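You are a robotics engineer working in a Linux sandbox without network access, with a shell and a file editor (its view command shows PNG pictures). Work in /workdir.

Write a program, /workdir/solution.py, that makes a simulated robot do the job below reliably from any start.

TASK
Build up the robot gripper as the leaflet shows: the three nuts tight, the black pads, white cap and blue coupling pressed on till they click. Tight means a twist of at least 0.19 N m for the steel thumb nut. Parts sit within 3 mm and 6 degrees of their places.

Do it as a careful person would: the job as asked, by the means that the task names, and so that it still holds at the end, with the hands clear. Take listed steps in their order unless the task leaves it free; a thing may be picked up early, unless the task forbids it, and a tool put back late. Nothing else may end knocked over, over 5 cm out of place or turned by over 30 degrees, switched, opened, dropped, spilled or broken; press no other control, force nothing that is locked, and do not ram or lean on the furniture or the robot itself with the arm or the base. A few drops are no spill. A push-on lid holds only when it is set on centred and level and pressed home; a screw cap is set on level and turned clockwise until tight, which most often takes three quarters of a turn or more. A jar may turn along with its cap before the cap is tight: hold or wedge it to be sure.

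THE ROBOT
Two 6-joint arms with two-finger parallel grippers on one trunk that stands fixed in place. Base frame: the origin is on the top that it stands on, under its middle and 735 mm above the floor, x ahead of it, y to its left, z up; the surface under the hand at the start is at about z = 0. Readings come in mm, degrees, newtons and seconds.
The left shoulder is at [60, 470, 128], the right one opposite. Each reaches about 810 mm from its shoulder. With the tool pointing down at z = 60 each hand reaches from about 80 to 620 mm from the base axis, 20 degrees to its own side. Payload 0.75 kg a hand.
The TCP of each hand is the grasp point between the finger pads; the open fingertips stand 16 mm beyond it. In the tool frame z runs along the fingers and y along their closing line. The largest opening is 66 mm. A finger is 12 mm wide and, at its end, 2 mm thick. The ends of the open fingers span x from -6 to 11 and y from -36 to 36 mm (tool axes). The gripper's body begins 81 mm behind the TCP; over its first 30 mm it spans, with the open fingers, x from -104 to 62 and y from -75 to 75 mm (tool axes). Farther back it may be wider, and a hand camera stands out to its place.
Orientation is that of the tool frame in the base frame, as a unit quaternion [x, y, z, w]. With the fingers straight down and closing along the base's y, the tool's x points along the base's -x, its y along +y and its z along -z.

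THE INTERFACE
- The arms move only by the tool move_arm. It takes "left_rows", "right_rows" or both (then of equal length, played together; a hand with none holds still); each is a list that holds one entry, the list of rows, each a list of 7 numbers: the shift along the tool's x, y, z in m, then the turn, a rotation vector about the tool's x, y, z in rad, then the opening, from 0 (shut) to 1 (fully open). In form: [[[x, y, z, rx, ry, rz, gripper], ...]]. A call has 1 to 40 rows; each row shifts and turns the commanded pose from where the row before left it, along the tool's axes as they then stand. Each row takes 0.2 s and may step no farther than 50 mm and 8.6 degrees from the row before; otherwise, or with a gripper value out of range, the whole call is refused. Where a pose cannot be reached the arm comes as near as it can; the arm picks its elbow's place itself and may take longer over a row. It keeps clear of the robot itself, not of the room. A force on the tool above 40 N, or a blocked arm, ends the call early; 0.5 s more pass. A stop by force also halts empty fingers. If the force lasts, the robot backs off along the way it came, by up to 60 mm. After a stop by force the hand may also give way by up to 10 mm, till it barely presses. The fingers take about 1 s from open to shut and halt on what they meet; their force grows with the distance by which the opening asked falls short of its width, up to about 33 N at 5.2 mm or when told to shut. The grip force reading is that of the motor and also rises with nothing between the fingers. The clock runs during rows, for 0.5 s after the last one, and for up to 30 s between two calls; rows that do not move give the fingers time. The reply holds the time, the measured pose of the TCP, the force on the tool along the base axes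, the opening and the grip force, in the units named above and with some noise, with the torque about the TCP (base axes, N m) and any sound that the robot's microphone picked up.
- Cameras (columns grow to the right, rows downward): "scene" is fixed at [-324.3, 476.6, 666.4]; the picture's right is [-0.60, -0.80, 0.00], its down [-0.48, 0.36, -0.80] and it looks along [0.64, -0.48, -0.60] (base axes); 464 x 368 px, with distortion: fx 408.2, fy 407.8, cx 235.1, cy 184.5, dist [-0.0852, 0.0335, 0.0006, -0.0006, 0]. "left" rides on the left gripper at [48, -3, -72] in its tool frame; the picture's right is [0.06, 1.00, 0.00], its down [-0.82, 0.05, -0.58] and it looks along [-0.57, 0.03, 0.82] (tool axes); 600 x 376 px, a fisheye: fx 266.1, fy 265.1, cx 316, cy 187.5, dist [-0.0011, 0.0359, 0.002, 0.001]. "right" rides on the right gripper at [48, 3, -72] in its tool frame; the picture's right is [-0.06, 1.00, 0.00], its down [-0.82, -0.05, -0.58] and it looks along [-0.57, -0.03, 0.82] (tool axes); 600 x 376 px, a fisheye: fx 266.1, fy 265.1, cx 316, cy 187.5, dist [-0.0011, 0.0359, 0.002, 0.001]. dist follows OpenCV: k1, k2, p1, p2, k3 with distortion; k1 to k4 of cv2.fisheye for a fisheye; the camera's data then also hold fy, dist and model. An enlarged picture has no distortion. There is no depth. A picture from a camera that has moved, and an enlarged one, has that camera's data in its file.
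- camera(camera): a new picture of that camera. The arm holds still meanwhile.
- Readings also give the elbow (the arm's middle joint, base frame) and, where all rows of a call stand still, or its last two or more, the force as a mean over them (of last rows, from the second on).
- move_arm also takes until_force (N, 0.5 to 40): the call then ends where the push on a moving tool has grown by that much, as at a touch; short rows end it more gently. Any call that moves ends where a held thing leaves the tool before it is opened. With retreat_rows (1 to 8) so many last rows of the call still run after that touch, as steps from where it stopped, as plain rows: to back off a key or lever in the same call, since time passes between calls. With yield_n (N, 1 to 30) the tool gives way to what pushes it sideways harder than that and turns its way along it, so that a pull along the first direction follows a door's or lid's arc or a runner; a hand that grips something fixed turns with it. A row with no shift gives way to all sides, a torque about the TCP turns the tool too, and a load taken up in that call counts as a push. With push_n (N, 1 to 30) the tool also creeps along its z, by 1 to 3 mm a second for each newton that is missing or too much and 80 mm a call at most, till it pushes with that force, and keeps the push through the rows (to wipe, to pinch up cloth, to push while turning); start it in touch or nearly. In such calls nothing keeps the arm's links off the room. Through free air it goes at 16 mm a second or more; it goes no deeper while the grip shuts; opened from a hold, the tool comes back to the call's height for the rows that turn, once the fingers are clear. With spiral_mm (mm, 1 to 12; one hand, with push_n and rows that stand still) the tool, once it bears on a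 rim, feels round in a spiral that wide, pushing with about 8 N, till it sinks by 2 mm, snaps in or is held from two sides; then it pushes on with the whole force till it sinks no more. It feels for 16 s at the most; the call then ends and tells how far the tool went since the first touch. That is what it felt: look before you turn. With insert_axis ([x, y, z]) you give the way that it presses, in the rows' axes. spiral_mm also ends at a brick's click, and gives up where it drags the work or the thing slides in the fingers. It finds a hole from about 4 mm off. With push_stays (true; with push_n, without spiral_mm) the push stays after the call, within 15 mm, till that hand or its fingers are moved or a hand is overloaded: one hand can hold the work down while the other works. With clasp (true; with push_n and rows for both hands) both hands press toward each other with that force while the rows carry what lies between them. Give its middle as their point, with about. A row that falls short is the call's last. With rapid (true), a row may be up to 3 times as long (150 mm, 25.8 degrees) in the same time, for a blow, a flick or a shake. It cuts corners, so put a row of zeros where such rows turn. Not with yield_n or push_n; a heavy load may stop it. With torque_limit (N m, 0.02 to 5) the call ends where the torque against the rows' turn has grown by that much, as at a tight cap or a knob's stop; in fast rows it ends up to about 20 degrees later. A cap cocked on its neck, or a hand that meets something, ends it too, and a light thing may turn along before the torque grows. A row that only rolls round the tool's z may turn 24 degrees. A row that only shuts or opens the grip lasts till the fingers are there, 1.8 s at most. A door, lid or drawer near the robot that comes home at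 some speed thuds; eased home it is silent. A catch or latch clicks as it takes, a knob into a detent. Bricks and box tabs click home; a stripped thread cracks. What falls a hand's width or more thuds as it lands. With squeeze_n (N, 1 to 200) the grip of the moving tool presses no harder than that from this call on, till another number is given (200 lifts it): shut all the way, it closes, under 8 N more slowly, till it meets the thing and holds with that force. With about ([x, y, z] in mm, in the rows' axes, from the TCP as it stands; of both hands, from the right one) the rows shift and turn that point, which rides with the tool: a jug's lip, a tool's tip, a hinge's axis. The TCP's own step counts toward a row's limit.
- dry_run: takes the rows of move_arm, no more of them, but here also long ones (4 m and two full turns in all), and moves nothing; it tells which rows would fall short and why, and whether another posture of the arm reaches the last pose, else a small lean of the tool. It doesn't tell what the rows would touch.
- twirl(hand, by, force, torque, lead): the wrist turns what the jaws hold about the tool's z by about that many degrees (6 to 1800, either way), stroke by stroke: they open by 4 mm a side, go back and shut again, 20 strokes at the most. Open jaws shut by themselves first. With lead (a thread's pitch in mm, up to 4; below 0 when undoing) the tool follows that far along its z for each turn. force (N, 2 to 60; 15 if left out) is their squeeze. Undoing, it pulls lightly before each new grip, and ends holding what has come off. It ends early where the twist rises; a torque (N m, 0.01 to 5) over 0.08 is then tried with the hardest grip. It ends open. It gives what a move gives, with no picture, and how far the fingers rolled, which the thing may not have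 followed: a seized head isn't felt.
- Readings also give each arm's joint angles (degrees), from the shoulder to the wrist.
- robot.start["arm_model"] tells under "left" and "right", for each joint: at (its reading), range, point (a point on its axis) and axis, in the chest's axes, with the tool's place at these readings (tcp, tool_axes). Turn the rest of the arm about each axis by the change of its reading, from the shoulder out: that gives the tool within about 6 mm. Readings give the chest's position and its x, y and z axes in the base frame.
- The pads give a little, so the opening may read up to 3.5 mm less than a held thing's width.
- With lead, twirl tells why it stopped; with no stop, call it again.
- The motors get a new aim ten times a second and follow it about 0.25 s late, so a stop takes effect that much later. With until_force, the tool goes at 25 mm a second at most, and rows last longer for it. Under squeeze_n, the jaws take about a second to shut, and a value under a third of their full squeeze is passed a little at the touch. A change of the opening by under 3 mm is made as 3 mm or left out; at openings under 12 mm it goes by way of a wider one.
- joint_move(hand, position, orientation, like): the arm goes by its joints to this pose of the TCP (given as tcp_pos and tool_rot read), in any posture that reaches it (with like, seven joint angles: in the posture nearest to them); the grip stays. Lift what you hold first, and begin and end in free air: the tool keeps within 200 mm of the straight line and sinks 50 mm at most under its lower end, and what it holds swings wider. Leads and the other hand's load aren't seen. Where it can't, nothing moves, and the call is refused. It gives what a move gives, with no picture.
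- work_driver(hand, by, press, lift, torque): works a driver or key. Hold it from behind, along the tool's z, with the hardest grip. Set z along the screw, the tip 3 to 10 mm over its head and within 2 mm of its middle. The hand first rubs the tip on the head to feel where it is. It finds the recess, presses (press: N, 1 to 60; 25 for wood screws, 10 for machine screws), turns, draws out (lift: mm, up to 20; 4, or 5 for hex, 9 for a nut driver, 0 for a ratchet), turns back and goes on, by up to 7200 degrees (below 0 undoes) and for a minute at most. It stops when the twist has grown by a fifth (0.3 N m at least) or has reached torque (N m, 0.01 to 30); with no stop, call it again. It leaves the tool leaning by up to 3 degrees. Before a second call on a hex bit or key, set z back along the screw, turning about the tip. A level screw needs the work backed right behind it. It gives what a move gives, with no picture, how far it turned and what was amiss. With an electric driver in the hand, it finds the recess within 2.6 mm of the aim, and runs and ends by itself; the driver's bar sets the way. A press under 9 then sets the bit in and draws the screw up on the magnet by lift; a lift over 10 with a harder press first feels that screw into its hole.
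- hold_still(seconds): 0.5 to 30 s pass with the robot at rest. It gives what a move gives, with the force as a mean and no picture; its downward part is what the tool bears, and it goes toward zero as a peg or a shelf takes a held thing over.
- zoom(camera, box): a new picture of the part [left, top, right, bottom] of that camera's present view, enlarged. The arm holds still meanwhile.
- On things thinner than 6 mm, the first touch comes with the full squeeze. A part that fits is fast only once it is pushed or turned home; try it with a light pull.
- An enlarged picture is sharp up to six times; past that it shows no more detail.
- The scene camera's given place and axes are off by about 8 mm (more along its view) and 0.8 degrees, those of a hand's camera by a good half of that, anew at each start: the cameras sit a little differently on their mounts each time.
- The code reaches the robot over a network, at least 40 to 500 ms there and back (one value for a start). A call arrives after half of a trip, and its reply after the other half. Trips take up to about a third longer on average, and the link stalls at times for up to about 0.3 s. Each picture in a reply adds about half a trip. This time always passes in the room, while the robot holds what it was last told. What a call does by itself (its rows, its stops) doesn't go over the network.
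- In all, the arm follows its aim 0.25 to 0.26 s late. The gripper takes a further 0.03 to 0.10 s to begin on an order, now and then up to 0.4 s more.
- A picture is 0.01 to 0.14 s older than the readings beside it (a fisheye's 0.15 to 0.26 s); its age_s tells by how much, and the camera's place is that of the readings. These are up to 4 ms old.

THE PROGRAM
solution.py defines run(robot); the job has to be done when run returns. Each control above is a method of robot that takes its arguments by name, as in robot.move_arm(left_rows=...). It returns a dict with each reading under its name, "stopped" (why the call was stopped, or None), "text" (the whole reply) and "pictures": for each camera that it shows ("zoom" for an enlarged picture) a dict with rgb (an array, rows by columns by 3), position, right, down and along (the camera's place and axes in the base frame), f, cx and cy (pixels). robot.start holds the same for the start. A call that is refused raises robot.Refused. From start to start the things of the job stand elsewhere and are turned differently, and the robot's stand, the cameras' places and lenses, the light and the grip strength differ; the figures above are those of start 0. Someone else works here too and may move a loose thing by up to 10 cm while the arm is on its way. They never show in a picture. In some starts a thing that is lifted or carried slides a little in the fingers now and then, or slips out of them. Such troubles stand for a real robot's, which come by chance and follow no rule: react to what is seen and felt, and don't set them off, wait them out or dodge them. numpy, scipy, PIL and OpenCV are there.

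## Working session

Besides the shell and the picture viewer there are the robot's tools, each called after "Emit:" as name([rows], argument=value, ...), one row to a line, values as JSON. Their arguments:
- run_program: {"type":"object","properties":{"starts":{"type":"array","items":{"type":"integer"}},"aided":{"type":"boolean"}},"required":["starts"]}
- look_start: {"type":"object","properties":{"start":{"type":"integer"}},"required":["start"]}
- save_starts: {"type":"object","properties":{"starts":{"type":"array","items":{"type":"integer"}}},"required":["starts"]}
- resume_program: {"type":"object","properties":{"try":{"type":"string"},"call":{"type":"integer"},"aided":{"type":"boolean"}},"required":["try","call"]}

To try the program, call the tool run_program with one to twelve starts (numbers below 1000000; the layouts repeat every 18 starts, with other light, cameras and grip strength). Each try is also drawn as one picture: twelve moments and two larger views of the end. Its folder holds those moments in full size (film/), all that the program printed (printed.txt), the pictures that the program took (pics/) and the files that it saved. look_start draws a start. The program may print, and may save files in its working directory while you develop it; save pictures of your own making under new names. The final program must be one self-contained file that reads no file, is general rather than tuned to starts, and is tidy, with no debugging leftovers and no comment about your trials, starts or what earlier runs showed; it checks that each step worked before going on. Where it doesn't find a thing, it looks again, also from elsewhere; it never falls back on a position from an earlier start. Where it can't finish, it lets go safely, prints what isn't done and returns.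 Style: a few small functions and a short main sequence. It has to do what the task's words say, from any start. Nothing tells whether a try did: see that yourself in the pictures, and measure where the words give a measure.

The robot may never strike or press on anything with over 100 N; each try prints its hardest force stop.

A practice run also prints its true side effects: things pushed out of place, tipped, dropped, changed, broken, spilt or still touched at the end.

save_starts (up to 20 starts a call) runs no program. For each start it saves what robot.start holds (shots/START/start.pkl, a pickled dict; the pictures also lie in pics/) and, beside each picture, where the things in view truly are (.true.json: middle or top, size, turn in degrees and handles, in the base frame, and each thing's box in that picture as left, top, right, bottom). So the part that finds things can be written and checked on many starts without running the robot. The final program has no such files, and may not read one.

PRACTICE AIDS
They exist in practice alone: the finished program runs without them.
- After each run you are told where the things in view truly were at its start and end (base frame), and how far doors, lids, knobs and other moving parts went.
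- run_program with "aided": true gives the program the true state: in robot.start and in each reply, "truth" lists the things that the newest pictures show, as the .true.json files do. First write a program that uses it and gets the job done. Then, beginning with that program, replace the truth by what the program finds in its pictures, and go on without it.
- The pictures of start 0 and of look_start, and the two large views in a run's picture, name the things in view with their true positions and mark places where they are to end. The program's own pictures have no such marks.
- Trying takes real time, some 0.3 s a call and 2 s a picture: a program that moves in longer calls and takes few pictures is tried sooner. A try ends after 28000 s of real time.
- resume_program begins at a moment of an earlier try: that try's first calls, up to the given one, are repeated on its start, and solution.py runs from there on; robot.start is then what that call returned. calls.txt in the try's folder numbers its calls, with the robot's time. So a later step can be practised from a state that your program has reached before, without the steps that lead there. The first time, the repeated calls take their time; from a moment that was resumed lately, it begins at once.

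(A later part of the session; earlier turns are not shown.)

```bash
cd /workdir && cat src/g_scene.py src/h_calib.py
```

```text
# ---------------------------------------------------------------- what stands on the table

class Thing:
    def __init__(self, shape, pose, kind=None, loose=False):
        self.shape, self.pose, self.kind, self.loose, self.score = shape, pose, kind, loose, 0.0


class Scene:
    """The things that are known, and the ways of an arm among them."""

    def __init__(self, arms):
        stand = Shape().drum(50, 0, 62).block((-22, 22), (-22, 22), (0, 700), ry(-12))
        feet = [Thing(Shape().drum(76, 0, 190), shift(*shoulder(side)[:2])) for side in SIGN]
        # The thin plates under the feet; their frames lie on the side toward the work.
        self.plates = [Thing(Shape().drum(112, 0, 1, -65, -65 * s), foot.pose @ shift(65, 65 * s))
                       for foot, s in zip(feet, SIGN.values())]
        self.fixtures = [Thing(stand, np.eye(4))] + feet + self.plates
        self.arms, self.busy, self.body, self.things, self.built = arms, None, None, [], {}
        self.random = np.random.default_rng(0)
        self.filled = None  # the seat in which a part has been left that is not yet known to be home
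        self.setbacks = []  # the tool poses at which something has gone wrong with the present sort of part

    def gaps(self, points, but=(), most=40.0):
        """Per point: how far it is from the nearest thing, if that is no farther than most."""
        gaps = np.full(len(points), most)
        for thing in self.fixtures + self.things:
            near = np.linalg.norm(points - thing.pose[:3, 3], axis=1) < thing.shape.radius + most
            if thing not in but and near.any():
                gaps[near] = np.minimum(gaps[near], thing.shape.gaps(apply(inv(thing.pose), points[near])))
        return gaps

    def room_for(self, tool, width, but=(), floor=1.0):
        """The least that is left to spare between the gripper and any thing, or floor times that to the table."""
        points, needs = skin(round(width))
        points = apply(tool, points)
        over = floor * (points[:, 2] - needs).min()
        return over if over < 0 else min(over, (self.gaps(points, but) - needs).min())

    def way_up(self, tool, width):
        """The way up from a pose, along the open fingers' faces, that leaves them the most room."""
        def room(angle):
            up = apply(turn(angle * tool[:3, 1]), upward(tool))
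            rooms = [min(self.room_for(shift(*far * up) @ tool, width), far / 4) for far in (12, 24, 38, 54, 70)]
            return sum(rooms) + 3 * min(rooms) - 0.25 * abs(angle)

        return apply(turn(max((0, 18, -18, 36, -36), key=room) * tool[:3, 1]), upward(tool))

    def go(self, arm, goal):
        """Take an arm to a posture, with the other one parked out of its way."""
        for other in self.arms:
            if other is not arm and effort(other.joints, PARKED) > 30:
                self.travel(other, PARKED)
        self.busy = arm
        self.travel(arm, goal)

    def travel(self, arm, goal):
        """Take an arm to a posture: up, over whatever lies between, and down."""
        def room(q):
            tool = forward(arm.side, q)
            load = apply(tool, arm.load)
            return min(self.gaps(load).min(), load[:, 2].min(),
                       *(self.room_for(tool, width) for width in {arm.width, arm.opening or arm.width}))

        best = None
        for height in (0, 80, 110, 140, 170, 210, 260, 320):
            rises = [max(height - forward(arm.side, q)[2, 3], 0) for q in (arm.joints, goal)]
            via = [raised(arm.side, q, rise) for q, rise in zip((arm.joints, goal), rises)]
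            across = via[:1] + sweep(arm.side, via, 12)
            gone = 12 * np.arange(len(across))
            needs = np.minimum(0.4 * np.minimum(rises[0] + gone, rises[1] + gone[::-1]) - 1, 22)
            worst = min(room(q) - need for q, need in zip(across, needs))
            if best is None or worst > best[0] + 1:
                best = worst, via
            if worst >= 0:
                break
        path = sweep(arm.side, [arm.joints, *best[1], goal]) or [goal]
        before = path[-2] if len(path) > 1 else arm.joints
        arm.follow([(arm.joints * 2 + path[0]) / 3, *path[:-1], (before + goal * 2) / 3, goal, goal])
        if arm.adrift:
            arm.align()
        arm.learn(0.7)


PARKED = np.array([5.0, -25, 110, 0, 95, 0])
DOWN = ry(180)  # the tool pointing straight down
SIGHT = 14.0  # the camera sees best along a line this far off the tool's axis


def viewing_pose(arm, point, far, yaw, lean):
    """The tool pose that shows a point from that far, along a line that leans from the vertical."""
    tool = rz(yaw) @ ry(lean + SIGHT) @ DOWN
    sight = apply(tool @ ry(-SIGHT), [0, 0, far])
    return shift(*(point - sight - apply(tool, arm.mount[:3, 3]))) @ tool


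def effort(a, b):
    return np.abs((a - b) * [2, 1, 1, 0.5, 0.5, 0.25]).sum()


def vantage(scene, arm, point, far, leans=(0, -15, 15, -30, 30), yaws=range(0, 360, 20)):
    """The cost and the posture of the handiest view of a point, or None."""
    options = []
    for yaw, lean in itertools.product(yaws, leans):
        q = inverse(arm.side, viewing_pose(arm, point, far, yaw, lean))
        if arm.spare(q) > 0:
            options.append((effort(q, arm.joints) + 8 * abs(lean) + abs(q[3]), q))
    options.sort(key=lambda option: option[0])
    return next((o for o in options if scene.room_for(forward(arm.side, o[1]), FULL) > 18), None)


# ---------------------------------------------------------------- colours

def hues(view):
    """Per pixel: how red and how yellow it is, whatever its brightness."""
    tone = np.log(cv2.GaussianBlur(view.rgb.astype(np.float32), (0, 0), 1.3) + 6)
    return tone[..., :2] - tone[..., 1:]


def silhouette(view, solids, grow=0):
    """The pixels that (shape, pose) pairs cover."""
    mask = np.zeros(view.rgb.shape[:2], np.uint8)
    for shape, pose in solids:
        for corners in shape.corners:
            local = apply(inv(view.pose) @ pose, corners)
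            if local[:, 2].min() > 1:
                pixels = (view.centre + view.f * local[:, :2] / local[:, 2:]).clip(-3e4, 3e4)
                cv2.fillConvexPoly(mask, cv2.convexHull(pixels.astype(np.int32)), 1)
    return cv2.dilate(mask, cv2.getStructuringElement(cv2.MORPH_ELLIPSE, (2 * grow + 1,) * 2)) > 0


def learn_wood(arm, views):
    """The table's hue in this arm's camera is the commonest warm one."""
    found = np.vstack([hues(view)[::8, ::8].reshape(-1, 2) for view in views if view.arm is arm])
    arm.wood = np.median(found[found.sum(1) > np.percentile(found.sum(1), 25)], axis=0)


def colours(view):
    """Per pixel: its colour, told from the table's."""
    if "colours" not in view.cache:
        off = hues(view) - view.arm.wood
        hidden = silhouette(view, view.screens[:1], 6)
        plain = (np.abs(off).max(2) < 0.07) & ~hidden
        if plain.mean() > 0.1:
            off -= np.median(off[plain], axis=0)
        red, yellow = off[..., 0], off[..., 1]
        ruddy = red - 0.55 * yellow > 0.055
        view.cache["colours"] = np.select(
            [hidden, red > 0.3 + np.maximum(yellow, 0), (red < -0.25) & (yellow > -0.1), yellow > 0.16 + 0.06 * ruddy,
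             red + yellow < -0.75, 0.6 * red + yellow < -0.14, ruddy],
            [HIDDEN, RED, OTHER, GOLD, BLUE, GREY, CORK], WOOD).astype(np.uint8)
    return view.cache["colours"]


CELL = 4.0
GRID = np.stack(np.meshgrid(np.arange(-60, 700, CELL), np.arange(-600, 600, CELL), indexing="ij"), -1)


def colours_at(views, height):
    """Per view and per cell of the grid at that height: the colour seen there."""
    points = np.dstack([GRID, np.full(GRID.shape[:2], height)])
    return np.array([cv2.remap(colours(view), view.project(points).astype(np.float32), None, cv2.INTER_NEAREST,
                               borderValue=HIDDEN) for view in views])


# ---------------------------------------------------------------- the body, and calibrating on it

def find_body(scene, views):
    """Look for a grey disc with table round it, and fit the body there."""
    seen = colours_at(views, TOP)
    grey = ((seen == GREY).sum(0) / np.maximum((seen != HIDDEN).sum(0), 1)).astype(np.float32)
    radius = np.hypot(*np.mgrid[-30:31, -30:31]) * CELL
    disc, ring = radius < 72, (radius > 92) & (radius < 115)
    score = cv2.filter2D(grey, -1, disc / disc.sum() - ring / ring.sum()) + 1e-3 * (seen != HIDDEN).any(0)
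    for thing in scene.fixtures:
        score[np.linalg.norm(GRID - thing.pose[:2, 3], axis=2) < 150] = -1
    middle = np.r_[GRID.reshape(-1, 2)[score.argmax()], TOP]
    scene.body = Thing(BODY, shift(*middle))
    scene.things.append(scene.body)
    for arm in sorted(scene.arms, key=lambda arm: arm is not views[-1].arm):
        for far in (230, 280):
            way = vantage(scene, arm, middle, far)
            if way:
                scene.go(arm, way[1])
                view = arm.look(middle, 105)
                tries = [fit([view], scene.body.shape, shift(*middle) @ rz(yaw), [12, 12, 8, 2, 2, 12]) for yaw in range(0, 120, 30)]
                pose = max(tries, key=lambda t: t[1])[0]
                pose, score = max((fit([view], scene.body.shape, pose @ rz(yaw), [1] * 6) for yaw in (0, 120, 240)), key=lambda t: t[1])[:2]
                if score > 0.6:
                    scene.body.pose = shift(*pose[:2, 3], TOP) @ rz(yaw_of(pose))
                    return True
    scene.things.remove(scene.body)
    return False


ERROR_SIZES = np.array([1.2, 0.6, 0.6, 3.0, 2.5, 3.0, 4, 4, 8, 0.6, 0.6, 0.6])
SIGHTINGS = ((0, 0, 200), (70, 25, 170), (140, 0, 170), (140, -35, 200), (50, -35, 170), (-50, -35, 200),
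             (-140, -30, 170), (-140, 10, 220), (-70, 25, 190), (0, 20, 160))  # heading, lean, distance


def adjust(scene, sightings, tips):
    """Find the arms' errors and the body's pose that suit all sightings of the body and of the fingertips."""
    def misfit(x):
        body = inv(shift(*x[:3]) @ rz(x[3]))
        errors = dict(zip(scene.arms, x[4:].reshape(2, 12)))
        gaps = [six_of(body @ forward(arm.side, read + errors[arm][:6]) @ MOUNT[arm.side] @ nudge(errors[arm][6:]) @ seen)
                * [3, 3, 3, 7, 7, 7] for arm, read, seen in sightings]
        gaps += [six_of(MOUNT[arm.side] @ nudge(errors[arm][6:]) @ seen) * [3, 3, 3, 0, 0, 2] for arm, seen in tips]
        return np.r_[np.ravel(gaps), (x[2] - TOP) / 0.5, x[4:] / np.tile(ERROR_SIZES, 2)]

    x = np.r_[scene.body.pose[:3, 3], yaw_of(scene.body.pose), np.ravel([arm.errors for arm in scene.arms])]
    x = least_squares(misfit, least_squares(misfit, x, max_nfev=4).x, loss="soft_l1", f_scale=2, max_nfev=6).x
    scene.body.pose = shift(*x[:3]) @ rz(x[3])
    for arm, errors in zip(scene.arms, x[4:].reshape(2, 12)):
        arm.errors = errors


def calibrate(scene):
    """Let each hand's camera look at the body from all round; tells whether both have seen enough of it."""
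    sightings, tips = [], []
    for arm in sorted(scene.arms, key=lambda arm: arm is not scene.busy):
        count = 0
        for heading, lean, far in SIGHTINGS:
            middle = scene.body.pose[:3, 3]
            outward = np.degrees(np.arctan2(*(middle - shoulder(arm.side))[1::-1]))
            way = vantage(scene, arm, middle, far, [lean, lean * 0.7, lean - 12], outward + heading + np.array([0, -15, 15]))
            if way:
                scene.go(arm, way[1])
                view = arm.look(middle, 90)
                sigma = np.array([12, 12, 12, 3.5, 3.5, 3.5]) / (1, 1.7, 2.5, 3.5, 5)[min(count, 4)]
                pose, score, _ = max((fit([view], scene.body.shape, scene.body.pose, sigma * k) for k in (0.4, 1)), key=lambda t: t[1])
                say('calib', arm.side, heading, lean, six_of(inv(scene.body.pose) @ pose), round(score, 2))  # DEV
                if score > 0.65:
                    count += 1
                    sightings.append((arm, view.read, inv(view.pose) @ pose))
                    view.screens = []
                    pose, score, _ = fit([view], fingertips(view.width), view.tool, [1, 1, 1.5, 0.05, 0.05, 0.5])
                    if count > 3 and score > 0.75:
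                        tips.append((arm, inv(view.pose) @ pose))
                    adjust(scene, sightings, tips)
        say('errors', arm.side, arm.errors, six_of(scene.body.pose), np.median(arm.mountings, axis=0), np.std(arm.mountings, axis=0))  # DEV
        if count < 4:
            return False
    return True


def survey(scene, offset=0.0):
    """Views of the whole table within reach, from above."""
    views = []
    for arm in sorted(scene.arms, key=lambda arm: arm is not scene.busy):
        spots = ((290, 420), (470, 420), (480, 250), (280, 255), (100, 260), (110, 85), (280, 85), (450, 80))
        for x, y in spots[::-1 if scene.busy is arm else 1]:
            point = np.array([x + offset, offset / 2 - SIGN[arm.side] * y, 0])
            way = vantage(scene, arm, point, 350)
            if way:
                scene.go(arm, way[1])
                views.append(arm.look(point, 150))
    return views
```

```bash
cd /workdir && cat src/i_find.py src/i_strays.py src/j_plan.py
```

```text
# ---------------------------------------------------------------- finding the parts

LEAFLET = 420.0  # its width
SURE = 0.68  # a likeness that needs no second opinion
DOUBT = 0.08  # what a part has to match better by, to be taken to lie in an unusual way
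NEAR = 230.0  # a view from nearer than this overrules the earlier ones


def patches(mask):
    count, labels = cv2.connectedComponents(mask.astype(np.uint8))
    return [labels == k for k in range(1, count)]


def morph(mask, how, *size):
    return cv2.morphologyEx(np.uint8(mask), how, np.ones((size[0], size[-1]))) > 0


def mark_boards(scene, views):
    """Note the cork boards, and whatever stands on one that is not the kit's own."""
    seen = colours_at(views, 15)
    share = np.isin(seen, (CORK, GOLD, RED, BLUE)).sum(0) / np.maximum((seen != HIDDEN).sum(0), 1)
    for patch in patches(morph(share > 0.3, cv2.MORPH_OPEN, 3)):
        if (patch & (seen == CORK).any(0)).sum() * CELL ** 2 > 3000:
            middle, size, angle = cv2.minAreaRect(GRID[patch].astype(np.float32))
            pose = shift(*middle) @ rz(angle + 90 * (size[0] > size[1]))
            view = min(views, key=lambda view: np.linalg.norm(view.project([*middle, 15]) - view.centre))
            found, score, _ = max((fit([view], cork_shape(), pose @ rz(half), [7, 7, 1, 0.3, 0.3, 4]) for half in (0, 180)),
                                  key=lambda t: t[1])
            laden = np.isin(seen, (GOLD, RED, BLUE)).any(0)[morph(patch, cv2.MORPH_ERODE, 7)].mean() > 0.1
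            say('cork', middle, size, score, np.isin(seen, (GOLD, RED, BLUE)).any(0)[morph(patch, cv2.MORPH_ERODE, 7)].mean())  # DEV
            rough = Shape().block(*np.outer(np.sort(size) / 2 + 8, [-1, 1]), (0, 50 if laden else 17))
            scene.things.append(Thing(rough, pose) if laden or score < 0.55 else Thing(cork_shape(), found))


def mark_leaflets(scene, views):
    """Note the leaflets, which lean back from a line on the table."""
    seen = colours_at(views, 0)
    solid = (seen == GREY).any(0) & ((seen == WOOD).sum(0) <= (seen == GREY).sum(0) / 4)
    solid[GRID[..., 0] < scene.body.pose[0, 3] + 130] = 0
    solid = morph(morph(solid, cv2.MORPH_CLOSE, 2), cv2.MORPH_OPEN, 9)
    for patch in patches(morph(solid, cv2.MORPH_DILATE, 9, 25)):
        columns = (patch & solid).any(0)
        xs, ys = GRID[(patch & solid).argmax(0), 0, 0][columns], GRID[0, columns, 1]
        front = xs < np.percentile(xs, 30) + 25
        if front.sum() > 12:
            ys, (slope, x) = ys[front], np.polyfit(ys[front], xs[front], 1)
            more = np.clip(LEAFLET - np.ptp(ys), 0, 50) + 4
            corners = [(x + slope * y + back, y, z) for y in (ys.min() - more, ys.max() + more)
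                       for back, z in ((-6, 0), (125, 280), (220, 280), (220, 0))]
            scene.things.append(Thing(Shape().hull(corners), np.eye(4)))


def likeness(view, kind, pose, patch):
    """How well a part at that pose accounts for the edges, the colour and the shade of a patch."""
    inside = silhouette(view, [(kind.shape, pose)]) & ~view.hidden
    own = inside & (colours(view) == kind.colour)
    if own.sum() < max(20, kind.fill * inside.sum()) or kind.colour == GREY and (colours(view)[inside] == GOLD).mean() > 0.3:
        return 0.0
    table = morph(inside, cv2.MORPH_DILATE, 15) & ~inside & ~view.hidden
    shade = np.median(view.rgb[own]) / np.median(view.rgb[table]) if table.any() else kind.shade[0]
    covered = morph(inside, cv2.MORPH_DILATE, 7)[patch].mean()
    view.last = round(own.sum() / inside.sum(), 2), round(float(shade), 2), round(float(covered), 2)  # DEV
    return match([view], kind.shape, pose) * (0.4 + 0.6 * covered) * (1 if kind.shade[0] <= shade <= kind.shade[1] else 0.6)


def level_frame(kind, pose):
    """A level frame in the part's middle."""
    return shift(*(pose @ kind.middle)[:3, 3])


def guesses(view, patch, kind, rest):
    """The likeliest few poses of a part that lies that way where a patch is, by its edges alone."""
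    depth = cv2.distanceTransform(np.uint8(morph(patch, cv2.MORPH_CLOSE, 15)), cv2.DIST_L2, 3)
    seeds = np.array([np.argwhere(patch).mean(0), np.argwhere(depth > 0.9 * depth.max())[0]])[:, ::-1]
    spots = view.on_plane(seeds, min(apply(rest, kind.points)[:, 2].max(), 20) * 0.7)[:, :2]
    steps = np.array([(x, y, 0) for x in range(-8, 9, 2) for y in range(-8, 9, 2)], float)
    blur = 3 if view.pose[2, 3] > NEAR else 6
    tries = []
    for spot in spots[:1 + (np.linalg.norm(spots[0] - spots[1]) > 8)]:
        for yaw in range(0, kind.period if abs(rest[2, 2]) > 0.9 else 360, 15):
            pose = shift(*spot) @ rz(yaw) @ rest
            outline = Outline(view, kind.shape, pose)
            if len(outline.points) > 20:
                score = outline.support(np.c_[steps @ pose[:3, :3], 0 * steps], blur).mean(1)
                tries.append((score.max(), shift(*steps[score.argmax()]) @ pose))
    return sorted(tries, key=lambda t: -t[0])[:3]


def settle(view, patch, kind, pose, sigma):
    """The likeness, kind and pose of a part on the table, fitted from a guess."""
    pose = fit([view], kind.shape, pose, [sigma, sigma, 1.5, 0.4, 0.4, 5], level_frame(kind, pose))[0]
    return likeness(view, kind, pose, patch), kind, pose


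def unusual(kind, pose):
    """Whether a part lies otherwise than it is laid out."""
    return np.abs((pose @ kind.alike)[:, 2, 2] - kind.rests[0][2, 2]).min() > 0.2


def identify(view, patch, kinds, hints, whole):
    """How surely a patch shows a part, its kind and its pose: as a known thing, else in the usual ways to lie, else in any."""
    def merit(found):
        return found[0] and found[0] - DOUBT * unusual(*found[1:])

    shown = np.bincount(colours(view)[patch], minlength=8) / patch.sum()
    colour = next((c for c in (RED, BLUE, GOLD) if shown[c] > 0.25), GREY)
    patch = patch & (colours(view) == colour)
    found = [(0.0, None, None)] + [settle(view, patch, t.kind, t.pose, 4) for t in hints if t.kind.colour == colour]
    for rests in (slice(1), slice(1, None)):
        if whole and patch.sum() > 20 and not any(t[0] >= SURE and not unusual(*t[1:]) for t in found):
            rough = [(likeness(view, kind, pose, patch) ** 0.3 * score, kind, pose) for kind in kinds if kind.colour == colour
                     for rest in kind.rests[rests] for score, pose in guesses(view, patch, kind, rest)]
            found += [settle(view, patch, kind, pose, 1.5) for score, kind, pose in sorted(rough, key=lambda g: -g[0])[:4] if score]
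    best = max(found, key=merit)
    if best[1] in (JAW, FINGER, COUPLING, PAD):
        frame = level_frame(*best[1:])
        best = max(best, settle(view, patch, best[1], frame @ rz(180) @ inv(frame) @ best[2], 3), key=merit)
    return best


def in_sight(view, thing):
    """The share of a thing's edges that nothing hides in a view."""
    screens, view.screens = view.screens, []
    whole = Outline(view, thing.shape, thing.pose, framed=False).seen.sum()
    view.screens = screens
    return Outline(view, thing.shape, thing.pose).seen.sum() / max(whole, 1)


def lump(outline):
    """Something unknown that stands on these points of the table."""
    middle = np.r_[outline.mean(0)[:2], 0]
    rim = cv2.convexHull((outline - middle)[:, :2].astype(np.float32))[:, 0]
    return Thing(Shape().hull([(*(0.8 * p), z) for p in rim for z in (0, 20)]), shift(*middle), loose=True)


def open_seats(scene, kind):
    return [seat for seat in SEATS if seat.kind is kind and seat.name not in scene.built]


def sighted(scene, view):
    """The loose things that a view shows."""
    coloured = ~np.isin(colours(view), (WOOD, CORK, HIDDEN)) & ~view.hidden
    known = [(t, silhouette(view, [(t.shape, t.pose)], 4)) for t in scene.things if t.kind]
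    found, kinds = [], [kind for kind in KINDS if open_seats(scene, kind)]
    for _ in range(3):
        taken = silhouette(view, [(t.shape, t.pose) for t in found], round(2.5 * view.f / view.pose[2, 3]))
        for patch in patches(morph(coloured & ~taken, cv2.MORPH_CLOSE, 5)):
            outline = view.on_plane(np.argwhere(patch)[:, ::-1], 10)
            area = patch.sum() * (np.linalg.norm(outline[0] - view.pose[:3, 3]) / view.f) ** 2
            if not 35 < area < 5000 or outline[:, 0].mean() < 0:
                continue
            whole = patch[2:-2, 2:-2].sum() == patch.sum()
            hints = [t for t, covered in known if covered[patch].mean() > 0.2]
            score, kind, pose = identify(view, patch, kinds, hints, whole)
            doubt = DOUBT if score and unusual(kind, pose) and view.pose[2, 3] >= NEAR else 0
            least = 0.4 if any(t.kind is kind and t.score > 0.55 for t in hints) else 0.5
            thing = Thing(kind.shape, pose, kind, True) if score > least + doubt else None
            if kind: say('   patch', view.n, outline.mean(0)[:2].round(), round(area), kind and kind.name, round(score, 2), thing and round(in_sight(view, thing), 2), kind and likeness(view, kind, pose, patch) and view.last)  # DEV
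            if thing and in_sight(view, thing) > 0.5 and not any(clash(thing, other) for other in found):
                thing.score = (score - doubt) * min(1.0, 0.1 + in_sight(view, thing)) + 0.12 * (distance(view.pose, pose) < NEAR)
                found.append(thing)
            elif area > 120 and whole and not morph(patch, cv2.MORPH_DILATE, 5)[view.hidden | taken].any():
                found.append(lump(outline))
            else:
                coloured &= ~patch
    return found


def clash(a, b):
    """Whether two things would stand in the same place."""
    return distance(a.pose, b.pose) < 60 and any(
        p.shape.gaps(apply(inv(p.pose) @ q.pose, [c.mean(0) for c in q.shape.corners])).min() < 1 for p, q in ((a, b), (b, a)))


def take_in(scene, view):
    """Bring the list of loose things up to date with a view; gives those that it shows."""
    view.screens = view.screens[:1] + [(t.shape, t.pose) for t in scene.fixtures + scene.things if not t.loose]
    view.hidden = silhouette(view, view.screens, 3)
    found = sighted(scene, view)
    for old in [thing for thing in scene.things if thing.loose]:
        near = distance(view.pose, old.pose) < NEAR
        rivals = [new for new in found if clash(new, old) or new.kind and new.kind is old.kind
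                  and distance(new.pose @ new.kind.middle, old.pose @ new.kind.middle) < 9.5]
        covered = silhouette(view, [(old.shape, old.pose)])
        clear = covered[3:-3, 3:-3].sum() == covered.sum() > 0 and view.hidden[covered].mean() < 0.15
        if old.kind and old.kind.colour == GREY and clear and (colours(view)[covered] == GOLD).mean() > 0.5:
            old.kind, old.score = None, 1.0
        if rivals and max(new.score for new in rivals) < old.score - 0.25 * near:
            found = [new for new in found if new not in rivals]
        elif rivals or clear and (near or (colours(view)[covered] == WOOD).mean() > 0.9):
            scene.things.remove(old)
    scene.things += found
    view.cache.clear()
    return found


def look_over(scene, arm, point, fars, radius):
    """Look down at a spot of the table, from the first of these distances that suits; gives the loose things seen."""
    for far in fars:
        way = vantage(scene, arm, point, far)
        if way:
            scene.go(arm, way[1])
            return take_in(scene, arm.look(point, radius))
    return []


# ---------------------------------------------------------------- finding a part that has fallen on something

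def colour_share(view, kind, pose):
    """How much of a part at that pose shows its colour."""
    shown = colours(view)[silhouette(view, [(kind.shape, pose)]) & (colours(view) != HIDDEN)]
    return (shown == kind.colour).sum() / max(len(shown), 1)


def strike_out(view, thing):
    """Take a thing's own edges out of a view."""
    outline, maps = Outline(view, thing.shape, thing.pose), view.edges(0)
    for pixel, sector in zip(outline.pixels.astype(int).tolist(), outline.sector):
        for near in range(-1, 2):
            cv2.circle(maps[(sector + near) % 12], pixel, 6, 0, -1)
    view.cache = {key: value for key, value in view.cache.items() if key == ("edges", 0) or not isinstance(key, tuple)}


def rough_strays(view, kind, middle):
    """The likeliest few poses of a part that lies at about the height of a point, and within 100 mm of it."""
    steps = np.array([(x, y, 0) for x in range(-10, 11, 2) for y in range(-10, 11, 2)], float)
    spots = [middle + (x, y, 0) for x in range(-88, 89, 22) for y in range(-88, 89, 22) if np.hypot(x, y) < 100]
    tries = []
    for spot, rest in itertools.product(spots, kind.rests):
        for yaw in range(0, kind.period if abs(rest[2, 2]) > 0.9 else 360, 15):
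            pose = shift(*spot) @ rz(yaw) @ rest
            outline = Outline(view, kind.shape, pose)
            if len(outline.points) > 0.25 * len(outline.seen):
                score = outline.support(np.c_[steps @ pose[:3, :3], 0 * steps], 3).mean(1)
                tries.append((score.max(), shift(*steps[score.argmax()]) @ pose))
    tries = sorted(tries, key=lambda t: -t[0])[:150]
    tries = sorted(((score * min(colour_share(view, kind, pose), kind.fill), pose) for score, pose in tries), key=lambda t: -t[0])
    return [pose for score, pose in tries[:10] if score]


def top_of(host):
    return apply(host.pose, host.shape.corners[0])[:, 2].max()


def resting(host, kind, pose):
    """How well (0 to 1) a part at that pose lies on a thing: neither sunk in it, nor in the air, nor beside it."""
    middle = (pose @ kind.middle)[:3, 3]
    points = apply(pose, np.vstack([kind.points, kind.shape.points]))
    gap = host.shape.gaps(apply(inv(host.pose), np.vstack([points, middle]))).min()
    return np.clip(1.3 - abs(gap) / 10, 0, 1) * (middle[2] > 0.8 * top_of(host))


def stray_on(host, views, kind):
    """A part that lies on a fixed thing, flat or tilted, as these views show it; or None."""
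    middle = np.r_[host.pose[:2, 3], top_of(host) + 8]
    found = [(0.0, None)]
    for view in views:
        strike_out(view, host)
    for view in views:
        for pose in rough_strays(view, kind, middle):
            centre = (pose @ kind.middle)[:3, 3]
            frame = shift(*centre) @ turn(np.degrees(np.cross([0, 0, 1], unit(view.pose[:3, 3] - centre))))
            pose = fit(views, kind.shape, pose, [1.5, 1.5, 12, 10, 10, 6], frame)[0]
            pose, score, _ = fit(views, kind.shape, pose, [1, 1, 2, 5, 5, 2], level_frame(kind, pose))
            fill = min(1.0, np.mean([colour_share(other, kind, pose) for other in views]) / kind.fill)
            shown = min(1.0, *(0.3 + in_sight(other, Thing(kind.shape, pose)) for other in views))
            found.append((score * fill * shown * resting(host, kind, pose), pose))
    score, pose = max(found, key=lambda t: t[0])
    say('    stray', kind.name, [(round(s, 2), p is None or (p @ kind.middle)[:3, 3].round(), p is None or p[2, :3]) for s, p in sorted(found, key=lambda t: -t[0])[:3]])  # DEV
    return Thing(kind.shape, pose, kind, True) if score > (0.38 if top_of(host) > 5 else 0.55) else None


def look_on(scene, host, kind):
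    """Look from two sides for a part on a fixed thing, and note it."""
    views, spot = [], host.pose[:3, 3]
    arm = min(scene.arms, key=lambda arm: np.linalg.norm(shoulder(arm.side) - spot) - 200 * (arm is scene.busy))
    arm.opening = FULL
    for leans in ((-16, -8), (22, 12), (0,)):
        way = len(views) < 2 and vantage(scene, arm, spot, 240, leans)
        if way:
            scene.go(arm, way[1])
            views.append(arm.look(spot, 105))
            seen = fit(views[-1:], host.shape, host.pose, [3, 3, 2, 0.6, 0.6, 1])[0]
            views[-1].pose = host.pose @ inv(seen) @ views[-1].pose
    stray = stray_on(host, views, kind)
    scene.things += [stray] if stray else []


def look_for_stray(scene, kind, spot, far):
    """If a part is missing, look for it on the body, the kit's board and the arms' plates, where these are that near a spot."""
    hosts = [t for t in scene.things if not t.loose and len(t.shape.points)] + scene.plates
    for host in sorted(hosts, key=lambda t: distance(t.pose, shift(*spot))):
        if sum(t.kind is kind for t in scene.things) < len(open_seats(scene, kind)) and distance(host.pose, shift(*spot)) < far:
            look_on(scene, host, kind)


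# ---------------------------------------------------------------- choosing arms and grasps

Stand = collections.namedtuple("Stand", "cost part opening")  # the part's pose, and how wide the fingers open there
Plan = collections.namedtuple("Plan", "cost arm grasp take put")
Job = collections.namedtuple("Job", "cost arm thing seat goals")  # with no seat, the goals are poses on the table
HOVER = 10.0  # how far over its entry a held part is first looked at
DETOUR = 70.0  # the cost of putting a part down and taking it again


def middle_of(thing):
    return (thing.pose @ thing.kind.middle if thing.kind else thing.pose)[:3, 3]


def seat_pose(scene, seat):
    """Where a part belongs, going by the part that it sits on as that was seen."""
    hosts = {DOWEL: JAW, FINGER: JAW, NUT: JAW, PAD: FINGER}
    host = next((s for s in SEATS if s.kind is hosts.get(seat.kind) and s.slot == seat.slot), None)
    return scene.body.pose @ (scene.built[host.name] @ inv(host.pose) @ seat.pose if host else seat.pose)


def strain(arm, tools, lift):
    """Per tool pose: what its tilt and the arm's posture cost, there and that much higher."""
    tilt = np.degrees(np.arccos(np.clip(-tools[:, 2, 2], -1, 1)))
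    roll = np.degrees(np.arcsin(np.minimum(np.abs(tools[:, 2, 1]), 1)))
    off_foot = np.hypot(*(tools[:, :2, 3] - 12 * tools[:, :2, 2] - shoulder(arm.side)[:2]).T)
    cost = 0.5 * tilt + np.maximum(tilt - 35, 0) + 1.5 * roll + 6 * np.maximum(150 - off_foot, 0)
    cost[(tilt > 64) | (roll > 32) | (off_foot < 134)] = np.inf
    able = np.isfinite(cost)
    for q in (inverse(arm.side, shift(z=height) @ tools[able]) for height in (0, lift)):
        spare = arm.spare(q)
        awkward = 0.06 * np.abs(q[:, 3]) + 0.01 * np.abs(q[:, 5]) + np.maximum(10 - spare, 0) + np.maximum(48 - q[:, 2], 0)
        cost[able] += np.where(spare > 0, awkward, np.inf)
    return cost


def best_stand(scene, arm, grasp, parts, lift, budget, but):
    """The cheapest of these poses of a part at which an arm can open that grasp, or None."""
    tools = parts @ grasp.tool
    costs, best = strain(arm, tools, lift), None
    for tool in scene.setbacks:
        costs += 40 * (np.linalg.norm((tools - tool)[:, :3] * [50, 50, 50, 1], axis=(1, 2)) < 35)
    for k in np.argsort(costs):
        if costs[k] >= budget:
            break
        room, opening = -np.inf, None
        for gap in (6, 4, 2.5, 1.8):
            width = min(grasp.width + 2 * gap, FULL)
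            found = min(scene.room_for(tools[k], width, but, floor=20), (width - grasp.width) / 2 - 1)
            if found > room:
                room, opening = found, width
            if room > gap - 3 or room < -6:
                break
        cost = costs[k] + 12 * max(3.5 - room, 0) + 60 * max(0.8 - room, 0)
        if room > -0.5 and cost < budget:
            budget, best = cost, Stand(cost, parts[k], opening)
    return best


def plan(scene, thing, seat, goals, arms, starts=None, budget=420.0):
    """The cheapest way to take a part (where it is, or at one of the starts) to one of the goals in one grasp, or None."""
    kind, best, lift = thing.kind, None, seat.entry - seat.rest + HOVER if seat else 25
    starts, but = (thing.pose @ kind.alike, ()) if starts is None else (starts, [thing])
    grasps = [g for g in kind.grasps if not (seat and kind is NUT) or g.tool[2, 2] < -0.999]
    bounds = [(g.cost + strain(arm, starts @ g.tool, 25).min(), arm, g) for arm in arms for g in grasps]
    bounds = [(cost, strain(arm, goals @ g.tool, lift).min(), arm, g) for cost, arm, g in bounds if cost < budget]
    for first, second, arm, grasp in sorted(bounds, key=lambda b: b[0] + b[1]):
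        if first + second >= budget - 1:
            break
        take = best_stand(scene, arm, grasp, starts, 25, budget - grasp.cost - second, but)
        put = take and best_stand(scene, arm, grasp, goals, lift, budget - grasp.cost - take.cost, [thing])
        if put:
            budget = grasp.cost + take.cost + put.cost
            best = Plan(budget, arm, grasp, take, put)
    return best


def goals_at(scene, seat):
    return seat_pose(scene, seat) @ shift(z=seat.rest) @ seat.kind.turns


def free_spots(scene, arm, but=()):
    """A few spots of the table, well within an arm's reach, with the most room round them."""
    spots = np.array(list(itertools.product(range(90, 450, 20), range(-360, 361, 20), [8])), float)
    spots = spots[np.abs(np.linalg.norm((spots - shoulder(arm.side))[:, :2], axis=1) - 380) < 160]
    room, chosen = scene.gaps(spots, but, 90) - 0.03 * np.abs(spots[:, 1]), []
    while len(chosen) < 7 and (room.max() > 35 or not chosen):
        chosen.append(spots[room.argmax()])
        room[np.linalg.norm(spots - chosen[-1], axis=1) < 75] = -np.inf
    return [shift(x, y) for x, y, _ in chosen]


def detours(scene, thing, seat, budget):
    """Jobs that put a part down where it is easiest to take to its seat, or at least somehow else."""
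    kind = thing.kind
    for arm, rest in itertools.product(scene.arms, kind.rests):
        if np.linalg.norm((middle_of(thing) - shoulder(arm.side))[:2]) > 720:
            continue
        poses = np.array([spot @ rz(yaw) @ rest for spot in free_spots(scene, arm, [thing]) for yaw in range(0, 360, 20)])
        second = plan(scene, thing, seat, goals_at(scene, seat), scene.arms, poses, budget - DETOUR)
        options = second and [(second.take.part @ kind.alike, second.cost + DETOUR), (poses, second.cost + 2 * DETOUR)]
        anyhow = scene.random.permutation(poses)[:24], DETOUR * (4 if abs(rest[2, 2] - thing.pose[2, 2]) > 0.5 else 8)
        for goals, extra in [*(options or ()), anyhow]:
            first = plan(scene, thing, None, goals, [arm], budget=budget - extra)
            if first:
                budget = first.cost + extra
                yield Job(budget, arm, thing, None, goals)


def choose(scene, seats):
    """The cheapest next job toward filling one of these seats, or None; parts near the body come first."""
    things = sorted((t for t in scene.things if t.kind is seats[0].kind), key=lambda t: distance(t.pose, scene.body.pose))
    best = Job(700.0, None, None, None, None)
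    for thing, seat in itertools.product(things[:len(seats)], seats):
        way = plan(scene, thing, seat, goals_at(scene, seat), scene.arms, budget=min(best.cost, 420))
        if way:
            best = Job(way.cost, way.arm, thing, seat, goals_at(scene, seat))
    for thing in things[:len(seats)]:
        if best.cost > DETOUR + 25:
            best = min([best, *detours(scene, thing, best.seat or seats[0], best.cost)], key=lambda job: job.cost)
    return best if best.arm else None
```

```bash
cd /workdir && cat src/k_handle.py src/l_fasten.py
```

```text
# ---------------------------------------------------------------- taking a part and laying it down

def sight_part(scene, job):
    """Look at a job's part from close by; gives it as it is seen now."""
    spot = middle_of(job.thing)
    look_over(scene, job.arm, spot, (170, 210, 260), 80)
    near = [t for t in scene.things if t.kind is job.thing.kind and np.linalg.norm(middle_of(t) - spot) < 25]
    if not near:
        raise Mishap("the part is not where it was")
    return min(near, key=lambda t: np.linalg.norm(middle_of(t) - spot))


def hover_over(scene, thing, way):
    """Bring the open fingers to just over a part and look at it once more; gives its pose and the way back from it."""
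    arm, kind, part = way.arm, thing.kind, way.take.part
    tool = part @ way.grasp.tool
    up = scene.way_up(tool, way.take.opening)
    clear = (min(apply(part, kind.shape.corners[0])[:, 2].max() - (tool @ PINCH)[2, 3], 14) + 7) / up[2]
    arm.opening = way.take.opening
    scene.go(arm, inverse(arm.side, shift(*(clear + 26) * up) @ tool))
    arm.reach(shift(*(clear + 3) * up) @ tool, 3, tries=2, up=up)
    view = arm.look(middle_of(thing), kind.size + 15)
    view.screens += [(t.shape, t.pose) for t in scene.things if t is not thing]
    tilt = 3 if apply(part, kind.points)[:, 2].min() > 8 else 0.4
    sigma, frame = np.array([2, 2, 1.2, tilt, tilt, 3]), level_frame(kind, part)
    near, far = (fit([view], kind.shape, part, sigma * size, frame) for size in (1, [2, 2, 2, 1.5, 1.5, 2.3]))
    if kind in (NUT, CAP):
        other, score, _ = fit([view], kind.shape, part @ kind.flip, sigma * [1.5, 1.5, 1, 1, 1, 1], frame)
        say('    flipped', round(score, 2), [round(evidence(view, kind.shape, p)) for p in (other, near[0], far[0])])  # DEV
        if score > 0.55 and evidence(view, kind.shape, other) > max(evidence(view, kind.shape, t[0]) for t in (near, far)) + 5:
            thing.pose, thing.score = other, 2.0
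            raise Mishap("the part lies the other way round")
    part, score, _ = far if far[1] > near[1] + 0.08 else near
    say('    closer', round(score, 2), six_of(inv(tool) @ part @ way.grasp.tool), 'z', round(apply(part, kind.points)[:, 2].min(), 1), 'up', up)  # DEV
    if score < 0.4:
        scene.things.remove(thing)
        raise Mishap("the part does not show under the fingers")
    return part, clear * up


def lift_out(scene, arm):
    """Lift what is held, first drawing it away from a neighbour that is close or overhangs it."""
    def room(aside):
        tools = {z: shift(*aside, z) @ arm.pose for z in (2, 10, 18, 26, 42, 58, 74)}
        rooms = [min(scene.gaps(apply(tool, arm.load)).min(), scene.room_for(tool, arm.width)) - z / 15
                 for z, tool in tools.items()]
        return min(*rooms, 2) - 0.03 * np.hypot(*aside)

    aside = max((far * rz(angle)[:2, 0] for far in (0, 6, 12) for angle in range(0, 360, 45 if far else 360)), key=room)
    if aside.any():
        arm.line(shift(*aside, 2) @ arm.aim, 4)
    arm.line(shift(z=26) @ arm.aim, 8)


def pick(scene, thing, way):
    """Close the fingers on a part and lift it."""
    arm, grasp = way.arm, way.grasp
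    part, back = hover_over(scene, thing, way)
    tool = part @ grasp.tool
    arm.reach(shift(*back) @ tool, 0.8, up=unit(back))
    arm.line(tool, 4)
    for _ in range(3):
        high = (arm.pose @ PINCH - tool @ PINCH)[2, 3]
        if high > 1.2:
            arm.line(shift(z=-min(high, 2.5)) @ arm.aim, 4)
    off = (inv(arm.pose) @ tool @ PINCH - PINCH)[:3, 3]
    if np.linalg.norm(off) > 5:
        raise Mishap("the fingers have not got round the part")
    arm.grip(0, squeeze_n=thing.kind.squeeze)
    say('    shut', arm.width, 'of', grasp.width, arm.reply[arm.side + '_grasp_force'], 'off', off)  # DEV
    if not -4.5 < arm.width - grasp.width < 2:
        arm.grip(way.take.opening + 2)
        raise Mishap("the fingers have not closed on the part")
    scene.things.remove(thing)
    arm.kind, arm.held = thing.kind, shift(off[0], 0, off[2]) @ inv(grasp.tool)
    lift_out(scene, arm)
    sight_held(scene, arm)


def sight_held(scene, arm, margin=0.14):
    """Bring the pose of the part between the fingers up to date; it has slid if that matches better by the margin."""
    view = arm.look((arm.pose @ arm.held @ arm.kind.middle)[:3, 3], max(arm.kind.size + 6, 28))
    view.screens.append((scene.body.shape, scene.body.pose))
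    pinch = view.tool @ PINCH
    still = fit([view], arm.kind.shape, view.tool @ arm.held, [0.6, 0.3, 0.6, 0.7, 1.5, 0.7], pinch)
    slid = max((fit([view], arm.kind.shape, pinch @ ry(swing) @ inv(PINCH) @ arm.held, [4, 0.5, 4, 1.5, 10, 1.5], pinch)
                for swing in (range(-75, 76, 15) if still[1] < 0.45 else [0])), key=lambda t: t[1])
    say('    held', [(six_of(inv(PINCH) @ inv(view.tool) @ t[0] @ inv(arm.held) @ PINCH), round(t[1], 2)) for t in (still, slid)])  # DEV
    pose, score, _ = slid if slid[1] > still[1] + margin else still
    if score < 0.35:
        raise Mishap("the part does not show between the fingers")
    arm.held = inv(view.tool) @ pose


def check_hold(scene, arm, part):
    """Make sure that the held part, as it sits in the fingers, can be brought to that pose."""
    tool = part @ inv(arm.held)
    if arm.spare(inverse(arm.side, tool)) < -3 or scene.room_for(tool, arm.width) < -3.5:
        raise Mishap("the part sits badly in the fingers")


def let_go(scene, arm, opening):
    """Open the fingers and lift them clear."""
    arm.kind = None
    arm.grip(opening)
    arm.rise(30, scene.way_up(arm.pose, opening))


def lay_down(scene, arm, stand):
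    """Put the held part on the table."""
    scene.go(arm, inverse(arm.side, shift(z=26) @ stand.part @ inv(arm.held)))
    with contextlib.suppress(Mishap):
        sight_held(scene, arm)
    check_hold(scene, arm, stand.part)
    with contextlib.suppress(Mishap):  # what stops the hand this low bears the part too
        arm.reach(shift(z=7) @ stand.part @ inv(arm.held), 2, arm.held, 3)
        arm.line(shift(z=-1.5 - (arm.pose @ arm.held - stand.part)[2, 3]) @ arm.aim, 2.5)
    scene.things.append(Thing(arm.kind.shape, stand.part, arm.kind, True))
    let_go(scene, arm, stand.opening)


def put_aside(scene, arm):
    """Put the held part on the table, wherever and however that is handiest; else as it hangs in the fingers."""
    kind, grasp = arm.kind, Grasp(inv(arm.held), arm.width + 1.5, 0)
    spots = np.array([spot @ rz(yaw) for spot in free_spots(scene, arm) for yaw in range(0, 360, 45)])
    poses = np.array([spot @ rest @ same for spot in spots for rest in kind.rests for same in kind.alike[::2]])
    tools = spots @ shift(z=max(arm.load[:, 2].max(), TIP_Z + 2)) @ DOWN
    hanging = Stand(0, tools[strain(arm, tools, 25).argmin()] @ arm.held, FULL)
    lay_down(scene, arm, best_stand(scene, arm, grasp, poses, 25, 1000, ()) or hanging)


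# ---------------------------------------------------------------- setting a part in its seat

def sight_body(scene, view):
    """Bring the body's pose up to date with a view."""
    body = scene.body
    level = shift(*body.pose[:2, 3], TOP) @ rz(yaw_of(body.pose))
    for size in (1, 4):
        pose, score, _ = fit([view], body.shape, level, np.array([1.5, 1.5, 1, 0.4, 0.4, 0.7]) * size)
        say('    body', six_of(inv(level) @ pose), round(score, 2))  # DEV
        if score > 0.5:
            body.pose = pose
            return


def tool_for(scene, arm, seat, turned, lift):
    """The tool pose that holds the part that far over its seat, turned like a given pose."""
    goal = max(seat_pose(scene, seat) @ seat.kind.turns, key=lambda p: (p[:3, :3] * turned[:3, :3]).sum())
    if seat.kind.period < 120:
        goal = goal @ rz(yaw_of(inv(goal) @ turned))
    return goal @ shift(z=lift) @ inv(arm.held)


def height_over(scene, arm, seat):
    return (inv(seat_pose(scene, seat)) @ arm.pose @ arm.held)[2, 3]


def offer(scene, arm, seat, turned, margin):
    """Bring the held part to just over its pin or hole, by sight."""
    for attempt in range(5):
        if attempt < 2:
            sight_held(scene, arm, margin)
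        view = arm.look(((arm.pose @ arm.held @ seat.kind.middle)[:3, 3] + seat_pose(scene, seat)[:3, 3]) / 2, 70)
        view.screens.append((seat.kind.shape, view.tool @ arm.held))
        sight_body(scene, view)
        off = six_of(inv(tool_for(scene, arm, seat, turned, seat.entry) @ arm.held) @ arm.pose @ arm.held)
        say('    off', off)  # DEV
        if attempt and np.hypot(*off[:2]) < 0.55 + 0.15 * attempt and np.linalg.norm(off[3:]) < 1.5:
            return
        check_hold(scene, arm, tool_for(scene, arm, seat, turned, seat.rest) @ arm.held)
        arm.reach(tool_for(scene, arm, seat, turned, seat.entry + 3.5), 0.5, arm.held)


def lower(scene, arm, seat):
    """Lower the held part straight into its seat; tells whether it has got there."""
    start, top = arm.aim, height_over(scene, arm, seat)
    for height in np.r_[np.arange(seat.entry - 3, seat.rest + 1, -4.0), seat.rest - 1.5, seat.rest - 3.5]:
        arm.line(shift(z=height - top) @ start, 2.5)
        reached = height_over(scene, arm, seat)
        say('    lower', round(height, 1), six_of(inv(seat_pose(scene, seat)) @ arm.pose @ arm.held)[:5], arm.reply[arm.side + '_force'], arm.home)  # DEV
        if reached > height + 5 or reached < seat.rest + 0.5:
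            break
    return reached < seat.rest + 2.8


def insert(scene, arm, seat, turned):
    """Put the held part on its pin or in its hole; each new try aims farther away from where it has missed."""
    above = tool_for(scene, arm, seat, turned, seat.entry + HOVER)
    scene.go(arm, raised(arm.side, inverse(arm.side, above), 26))
    arm.reach(above, 3, arm.held, 1)
    arm.home, misses = False, []
    for margin, far in ((0.14, 0), (0.08, 0.4), (0.03, 0.8), (0.03, 1.2), (0.03, 1.2)):
        aside = max((far * rz(angle)[:2, 0] for angle in range(0, 360, 30)),
                    key=lambda aim: min((np.linalg.norm(aim - miss) for miss in misses), default=0))
        offer(scene, arm, seat._replace(pose=seat.pose @ shift(*aside)), turned, margin)
        if lower(scene, arm, seat) or seat.kind in PRESSED and arm.push(
                lambda: arm.home or height_over(scene, arm, seat) < seat.rest + 3, 11):
            return
        say('    BLOCKED', aside)  # DEV
        misses.append((inv(seat_pose(scene, seat)) @ arm.pose @ arm.held)[:2, 3])
        arm.line(tool_for(scene, arm, seat, turned, seat.entry + HOVER), 6)
    raise Mishap("the part does not go into its seat")


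def built_parts(scene, but=None):
    """The shapes and poses of the bare body and of what is built in."""
    return [(BODY, scene.body.pose)] + [(seat.kind.shape, scene.body.pose @ scene.built[seat.name])
                                        for seat in SEATS if seat.name in scene.built and seat is not but]


def inspect(scene, arm, seat, heights):
    """Look for a part at these heights over its seat; gives the view, how well that shows it, and how high it stands."""
    kind = seat.kind
    view = arm.look((seat_pose(scene, seat) @ shift(z=heights[0]) @ kind.middle)[:3, 3], 60)
    view.screens.append((kind.shape, seat_pose(scene, seat) @ shift(z=heights[0])))
    sight_body(scene, view)
    view.screens, place = view.screens[:1] + built_parts(scene, seat), seat_pose(scene, seat)
    pose, score, _ = max((fit([view], kind.shape, place @ shift(z=height), [0.6, 0.6, 3, 1, 1, 2]) for height in heights),
                         key=lambda t: t[1])
    fill = colour_share(view, kind, pose)
    say('    inspect', six_of(inv(place) @ pose), round(score, 2), round(fill, 2), round(angle_between(view.pose[:3, 3] - place[:3, 3], [0, 0, 1])))  # DEV
    return view, score * min(1.0, fill / 0.6), (inv(place) @ pose)[2, 3]


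def examine(scene, arm, seat):
    """Look at a seat, from elsewhere too if need be; gives the view and how high the part stands there, or None."""
    spot = (seat_pose(scene, seat) @ seat.kind.middle)[:3, 3]
    for lean in (0, 25, -25, 38):
        way = lean and vantage(scene, arm, spot, 150, (lean, 0.7 * lean))
        if way:
            scene.go(arm, way[1])
        view, score, height = inspect(scene, arm, seat, (0, 6, 12)[:2 + bool(lean)])
        if arm.home or score > 0.63 and angle_between(view.pose[:3, 3] - spot, [0, 0, 1]) > 12:
            return view, height
    return view, None


def record(scene, seat, view):
    """Note a part as built in, and where a view shows it and the parts under it."""
    scene.built[seat.name] = inv(scene.body.pose) @ seat_pose(scene, seat)
    for other in SEATS:
        if other.slot == seat.slot and other.name in scene.built:
            view.screens = view.screens[:1] + built_parts(scene, other)
            pose, score, _ = fit([view], other.kind.shape, scene.body.pose @ scene.built[other.name], [0.7, 0.7, 0.1, 0.1, 0.1, 2])
            pose = inv(scene.body.pose) @ pose
            say('    record', other.name, six_of(inv(other.pose) @ pose), round(score, 2))  # DEV
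            if score > 0.55:
                scene.built[other.name] = shift(*pose[:2, 3], other.pose[2, 3]) @ rz(yaw_of(pose))
    assemble(scene)


def assemble(scene):
    scene.body.shape = body_shape()
    for shape, pose in built_parts(scene)[1:]:
        scene.body.shape.join(shape, inv(scene.body.pose) @ pose)


# ---------------------------------------------------------------- screwing down and pressing home

STROKE = 156.0  # how far the wrist rolls to either side
TIGHT = 0.29  # the twist (N m) sought in the reading, which holds some 0.04 of the wrist's own friction
PITCH = 1.0  # of the studs' thread
ROUND_NUT = 46.0  # how wide the fingers open round a nut


def regrip_nut(scene, arm, seat):
    """Let go of a nut on its stud, roll the wrist back and bring the fingers round it again; gives its height."""
    arm.grip(ROUND_NUT)
    arm.roll(-SIGN[arm.side] * STROKE)
    _, score, height = inspect(scene, arm, seat, [3])
    if score < 0.45:
        raise Mishap("the nut does not show on its stud")
    place = seat_pose(scene, seat)
    tool = shift(*place[:2, 3], place[2, 3] + 6.5 + 0.6 * max(height, 0) + TIP_Z) @ rz(yaw_of(arm.aim @ DOWN)) @ DOWN
    off = (arm.pose - tool)[:3, 3]
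    say('    regrip', off)  # DEV
    if np.hypot(*off[:2]) > 1.3 or abs(off[2]) > 2:
        arm.reach(tool, 0.8, np.eye(4), 4)
    return height


def twist_tight(arm):
    """Turn the held nut on step by step till it is tight, the fingers slip or the stroke ends; gives the best steady twist."""
    twists, most, sign = [0.0, 0.0], 0.0, SIGN[arm.side]
    while most < TIGHT and np.mean(twists[-3:]) > most - 0.08 and sign * arm.aimed[5] < STROKE:
        loaded = max(twists[-2:]) > 0.11
        arm.roll(arm.aimed[5] + sign * (1.5 if loaded else 8), dwell=3 * loaded)
        twists.append(arm.reply[arm.side + "_moment"][2])
        most = max(most, np.mean(twists[-3:]))
    say('    twist', len(twists), np.array(twists[-18:]), round(most, 2), round(arm.aimed[5] - arm.joints[5], 1), arm.width, (arm.pose - arm.aim)[:3, 3])  # DEV
    arm.roll(arm.joints[5] - 0.5 * sign)
    return most


def tighten(scene, arm, seat):
    """Tighten the nut between the open fingers; where they slip again and again, a little less twist will do."""
    twists = []
    for _ in range(9):
        arm.grip(0, squeeze_n=200)
        twists.append(twist_tight(arm))
        if max(twists) >= TIGHT - 0.02 * min(sum(twist > 0.17 for twist in twists) - 1, 3):
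            arm.home = True
            return
        regrip_nut(scene, arm, seat)
    raise Mishap("the nut does not get tight")


def screw_down(scene, arm, seat, height):
    """Screw down the nut that stands that high on its stud, between the fingers or under them.

    Whole strokes end well short of the seat: fingers that turn on round a seated nut walk off it and tip the jaw."""
    for _ in range(16):
        height -= PITCH * (STROKE - SIGN[arm.side] * arm.aimed[5]) / 360
        arm.line(shift(z=-1) @ arm.aim)
        arm.roll(SIGN[arm.side] * STROKE, torque_limit=0.12)
        arm.line(shift(z=1) @ arm.aim)
        height += 0.4 * (regrip_nut(scene, arm, seat) - height)
        say('    nut at', round(height, 2))  # DEV
        if height < 2:
            return tighten(scene, arm, seat)
        arm.grip(0, squeeze_n=20)
    raise Mishap("the nut does not go down")


def screw_again(scene, arm, seat, height):
    """Come back to a nut that stands that high on its stud, and screw it down."""
    q = inverse(arm.side, shift(*seat_pose(scene, seat)[:3, 3]) @ shift(z=60) @ DOWN)
    arm.opening = ROUND_NUT
    scene.go(arm, np.r_[q[:5], SIGN[arm.side] * STROKE])
    screw_down(scene, arm, seat, height)
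    let_go(scene, arm, ROUND_NUT)


def click_in(arm):
    """Push down till the part has clicked, or as hard as may be."""
    arm.push(lambda: arm.home, 28)
    arm.ease()


def press_on_top(scene, arm, seat):
    """Press a part that stands in its seat with the shut fingertips."""
    tip, top = shift(TIP_X, 0, TIP_Z), seat.kind.middle @ seat.kind.middle
    spot = (seat_pose(scene, seat) @ top)[:3, 3]
    tools = np.array([shift(*spot) @ rz(yaw) @ DOWN @ inv(tip) for yaw in range(0, 360, 15)])
    tool = tools[(strain(arm, tools, 25) - [3 * min(scene.room_for(tool, 0), 8) for tool in tools]).argmin()]
    scene.go(arm, inverse(arm.side, shift(z=45) @ tool))
    arm.grip(0)
    sight_body(scene, arm.look(spot, 70))
    arm.reach(shift(*(seat_pose(scene, seat) @ top)[:3, 3] - spot + [0, 0, seat.entry + 3]) @ tool, 0.7, tip)
    click_in(arm)
    arm.rise(30, upward(arm.aim))
    arm.grip(40)
```

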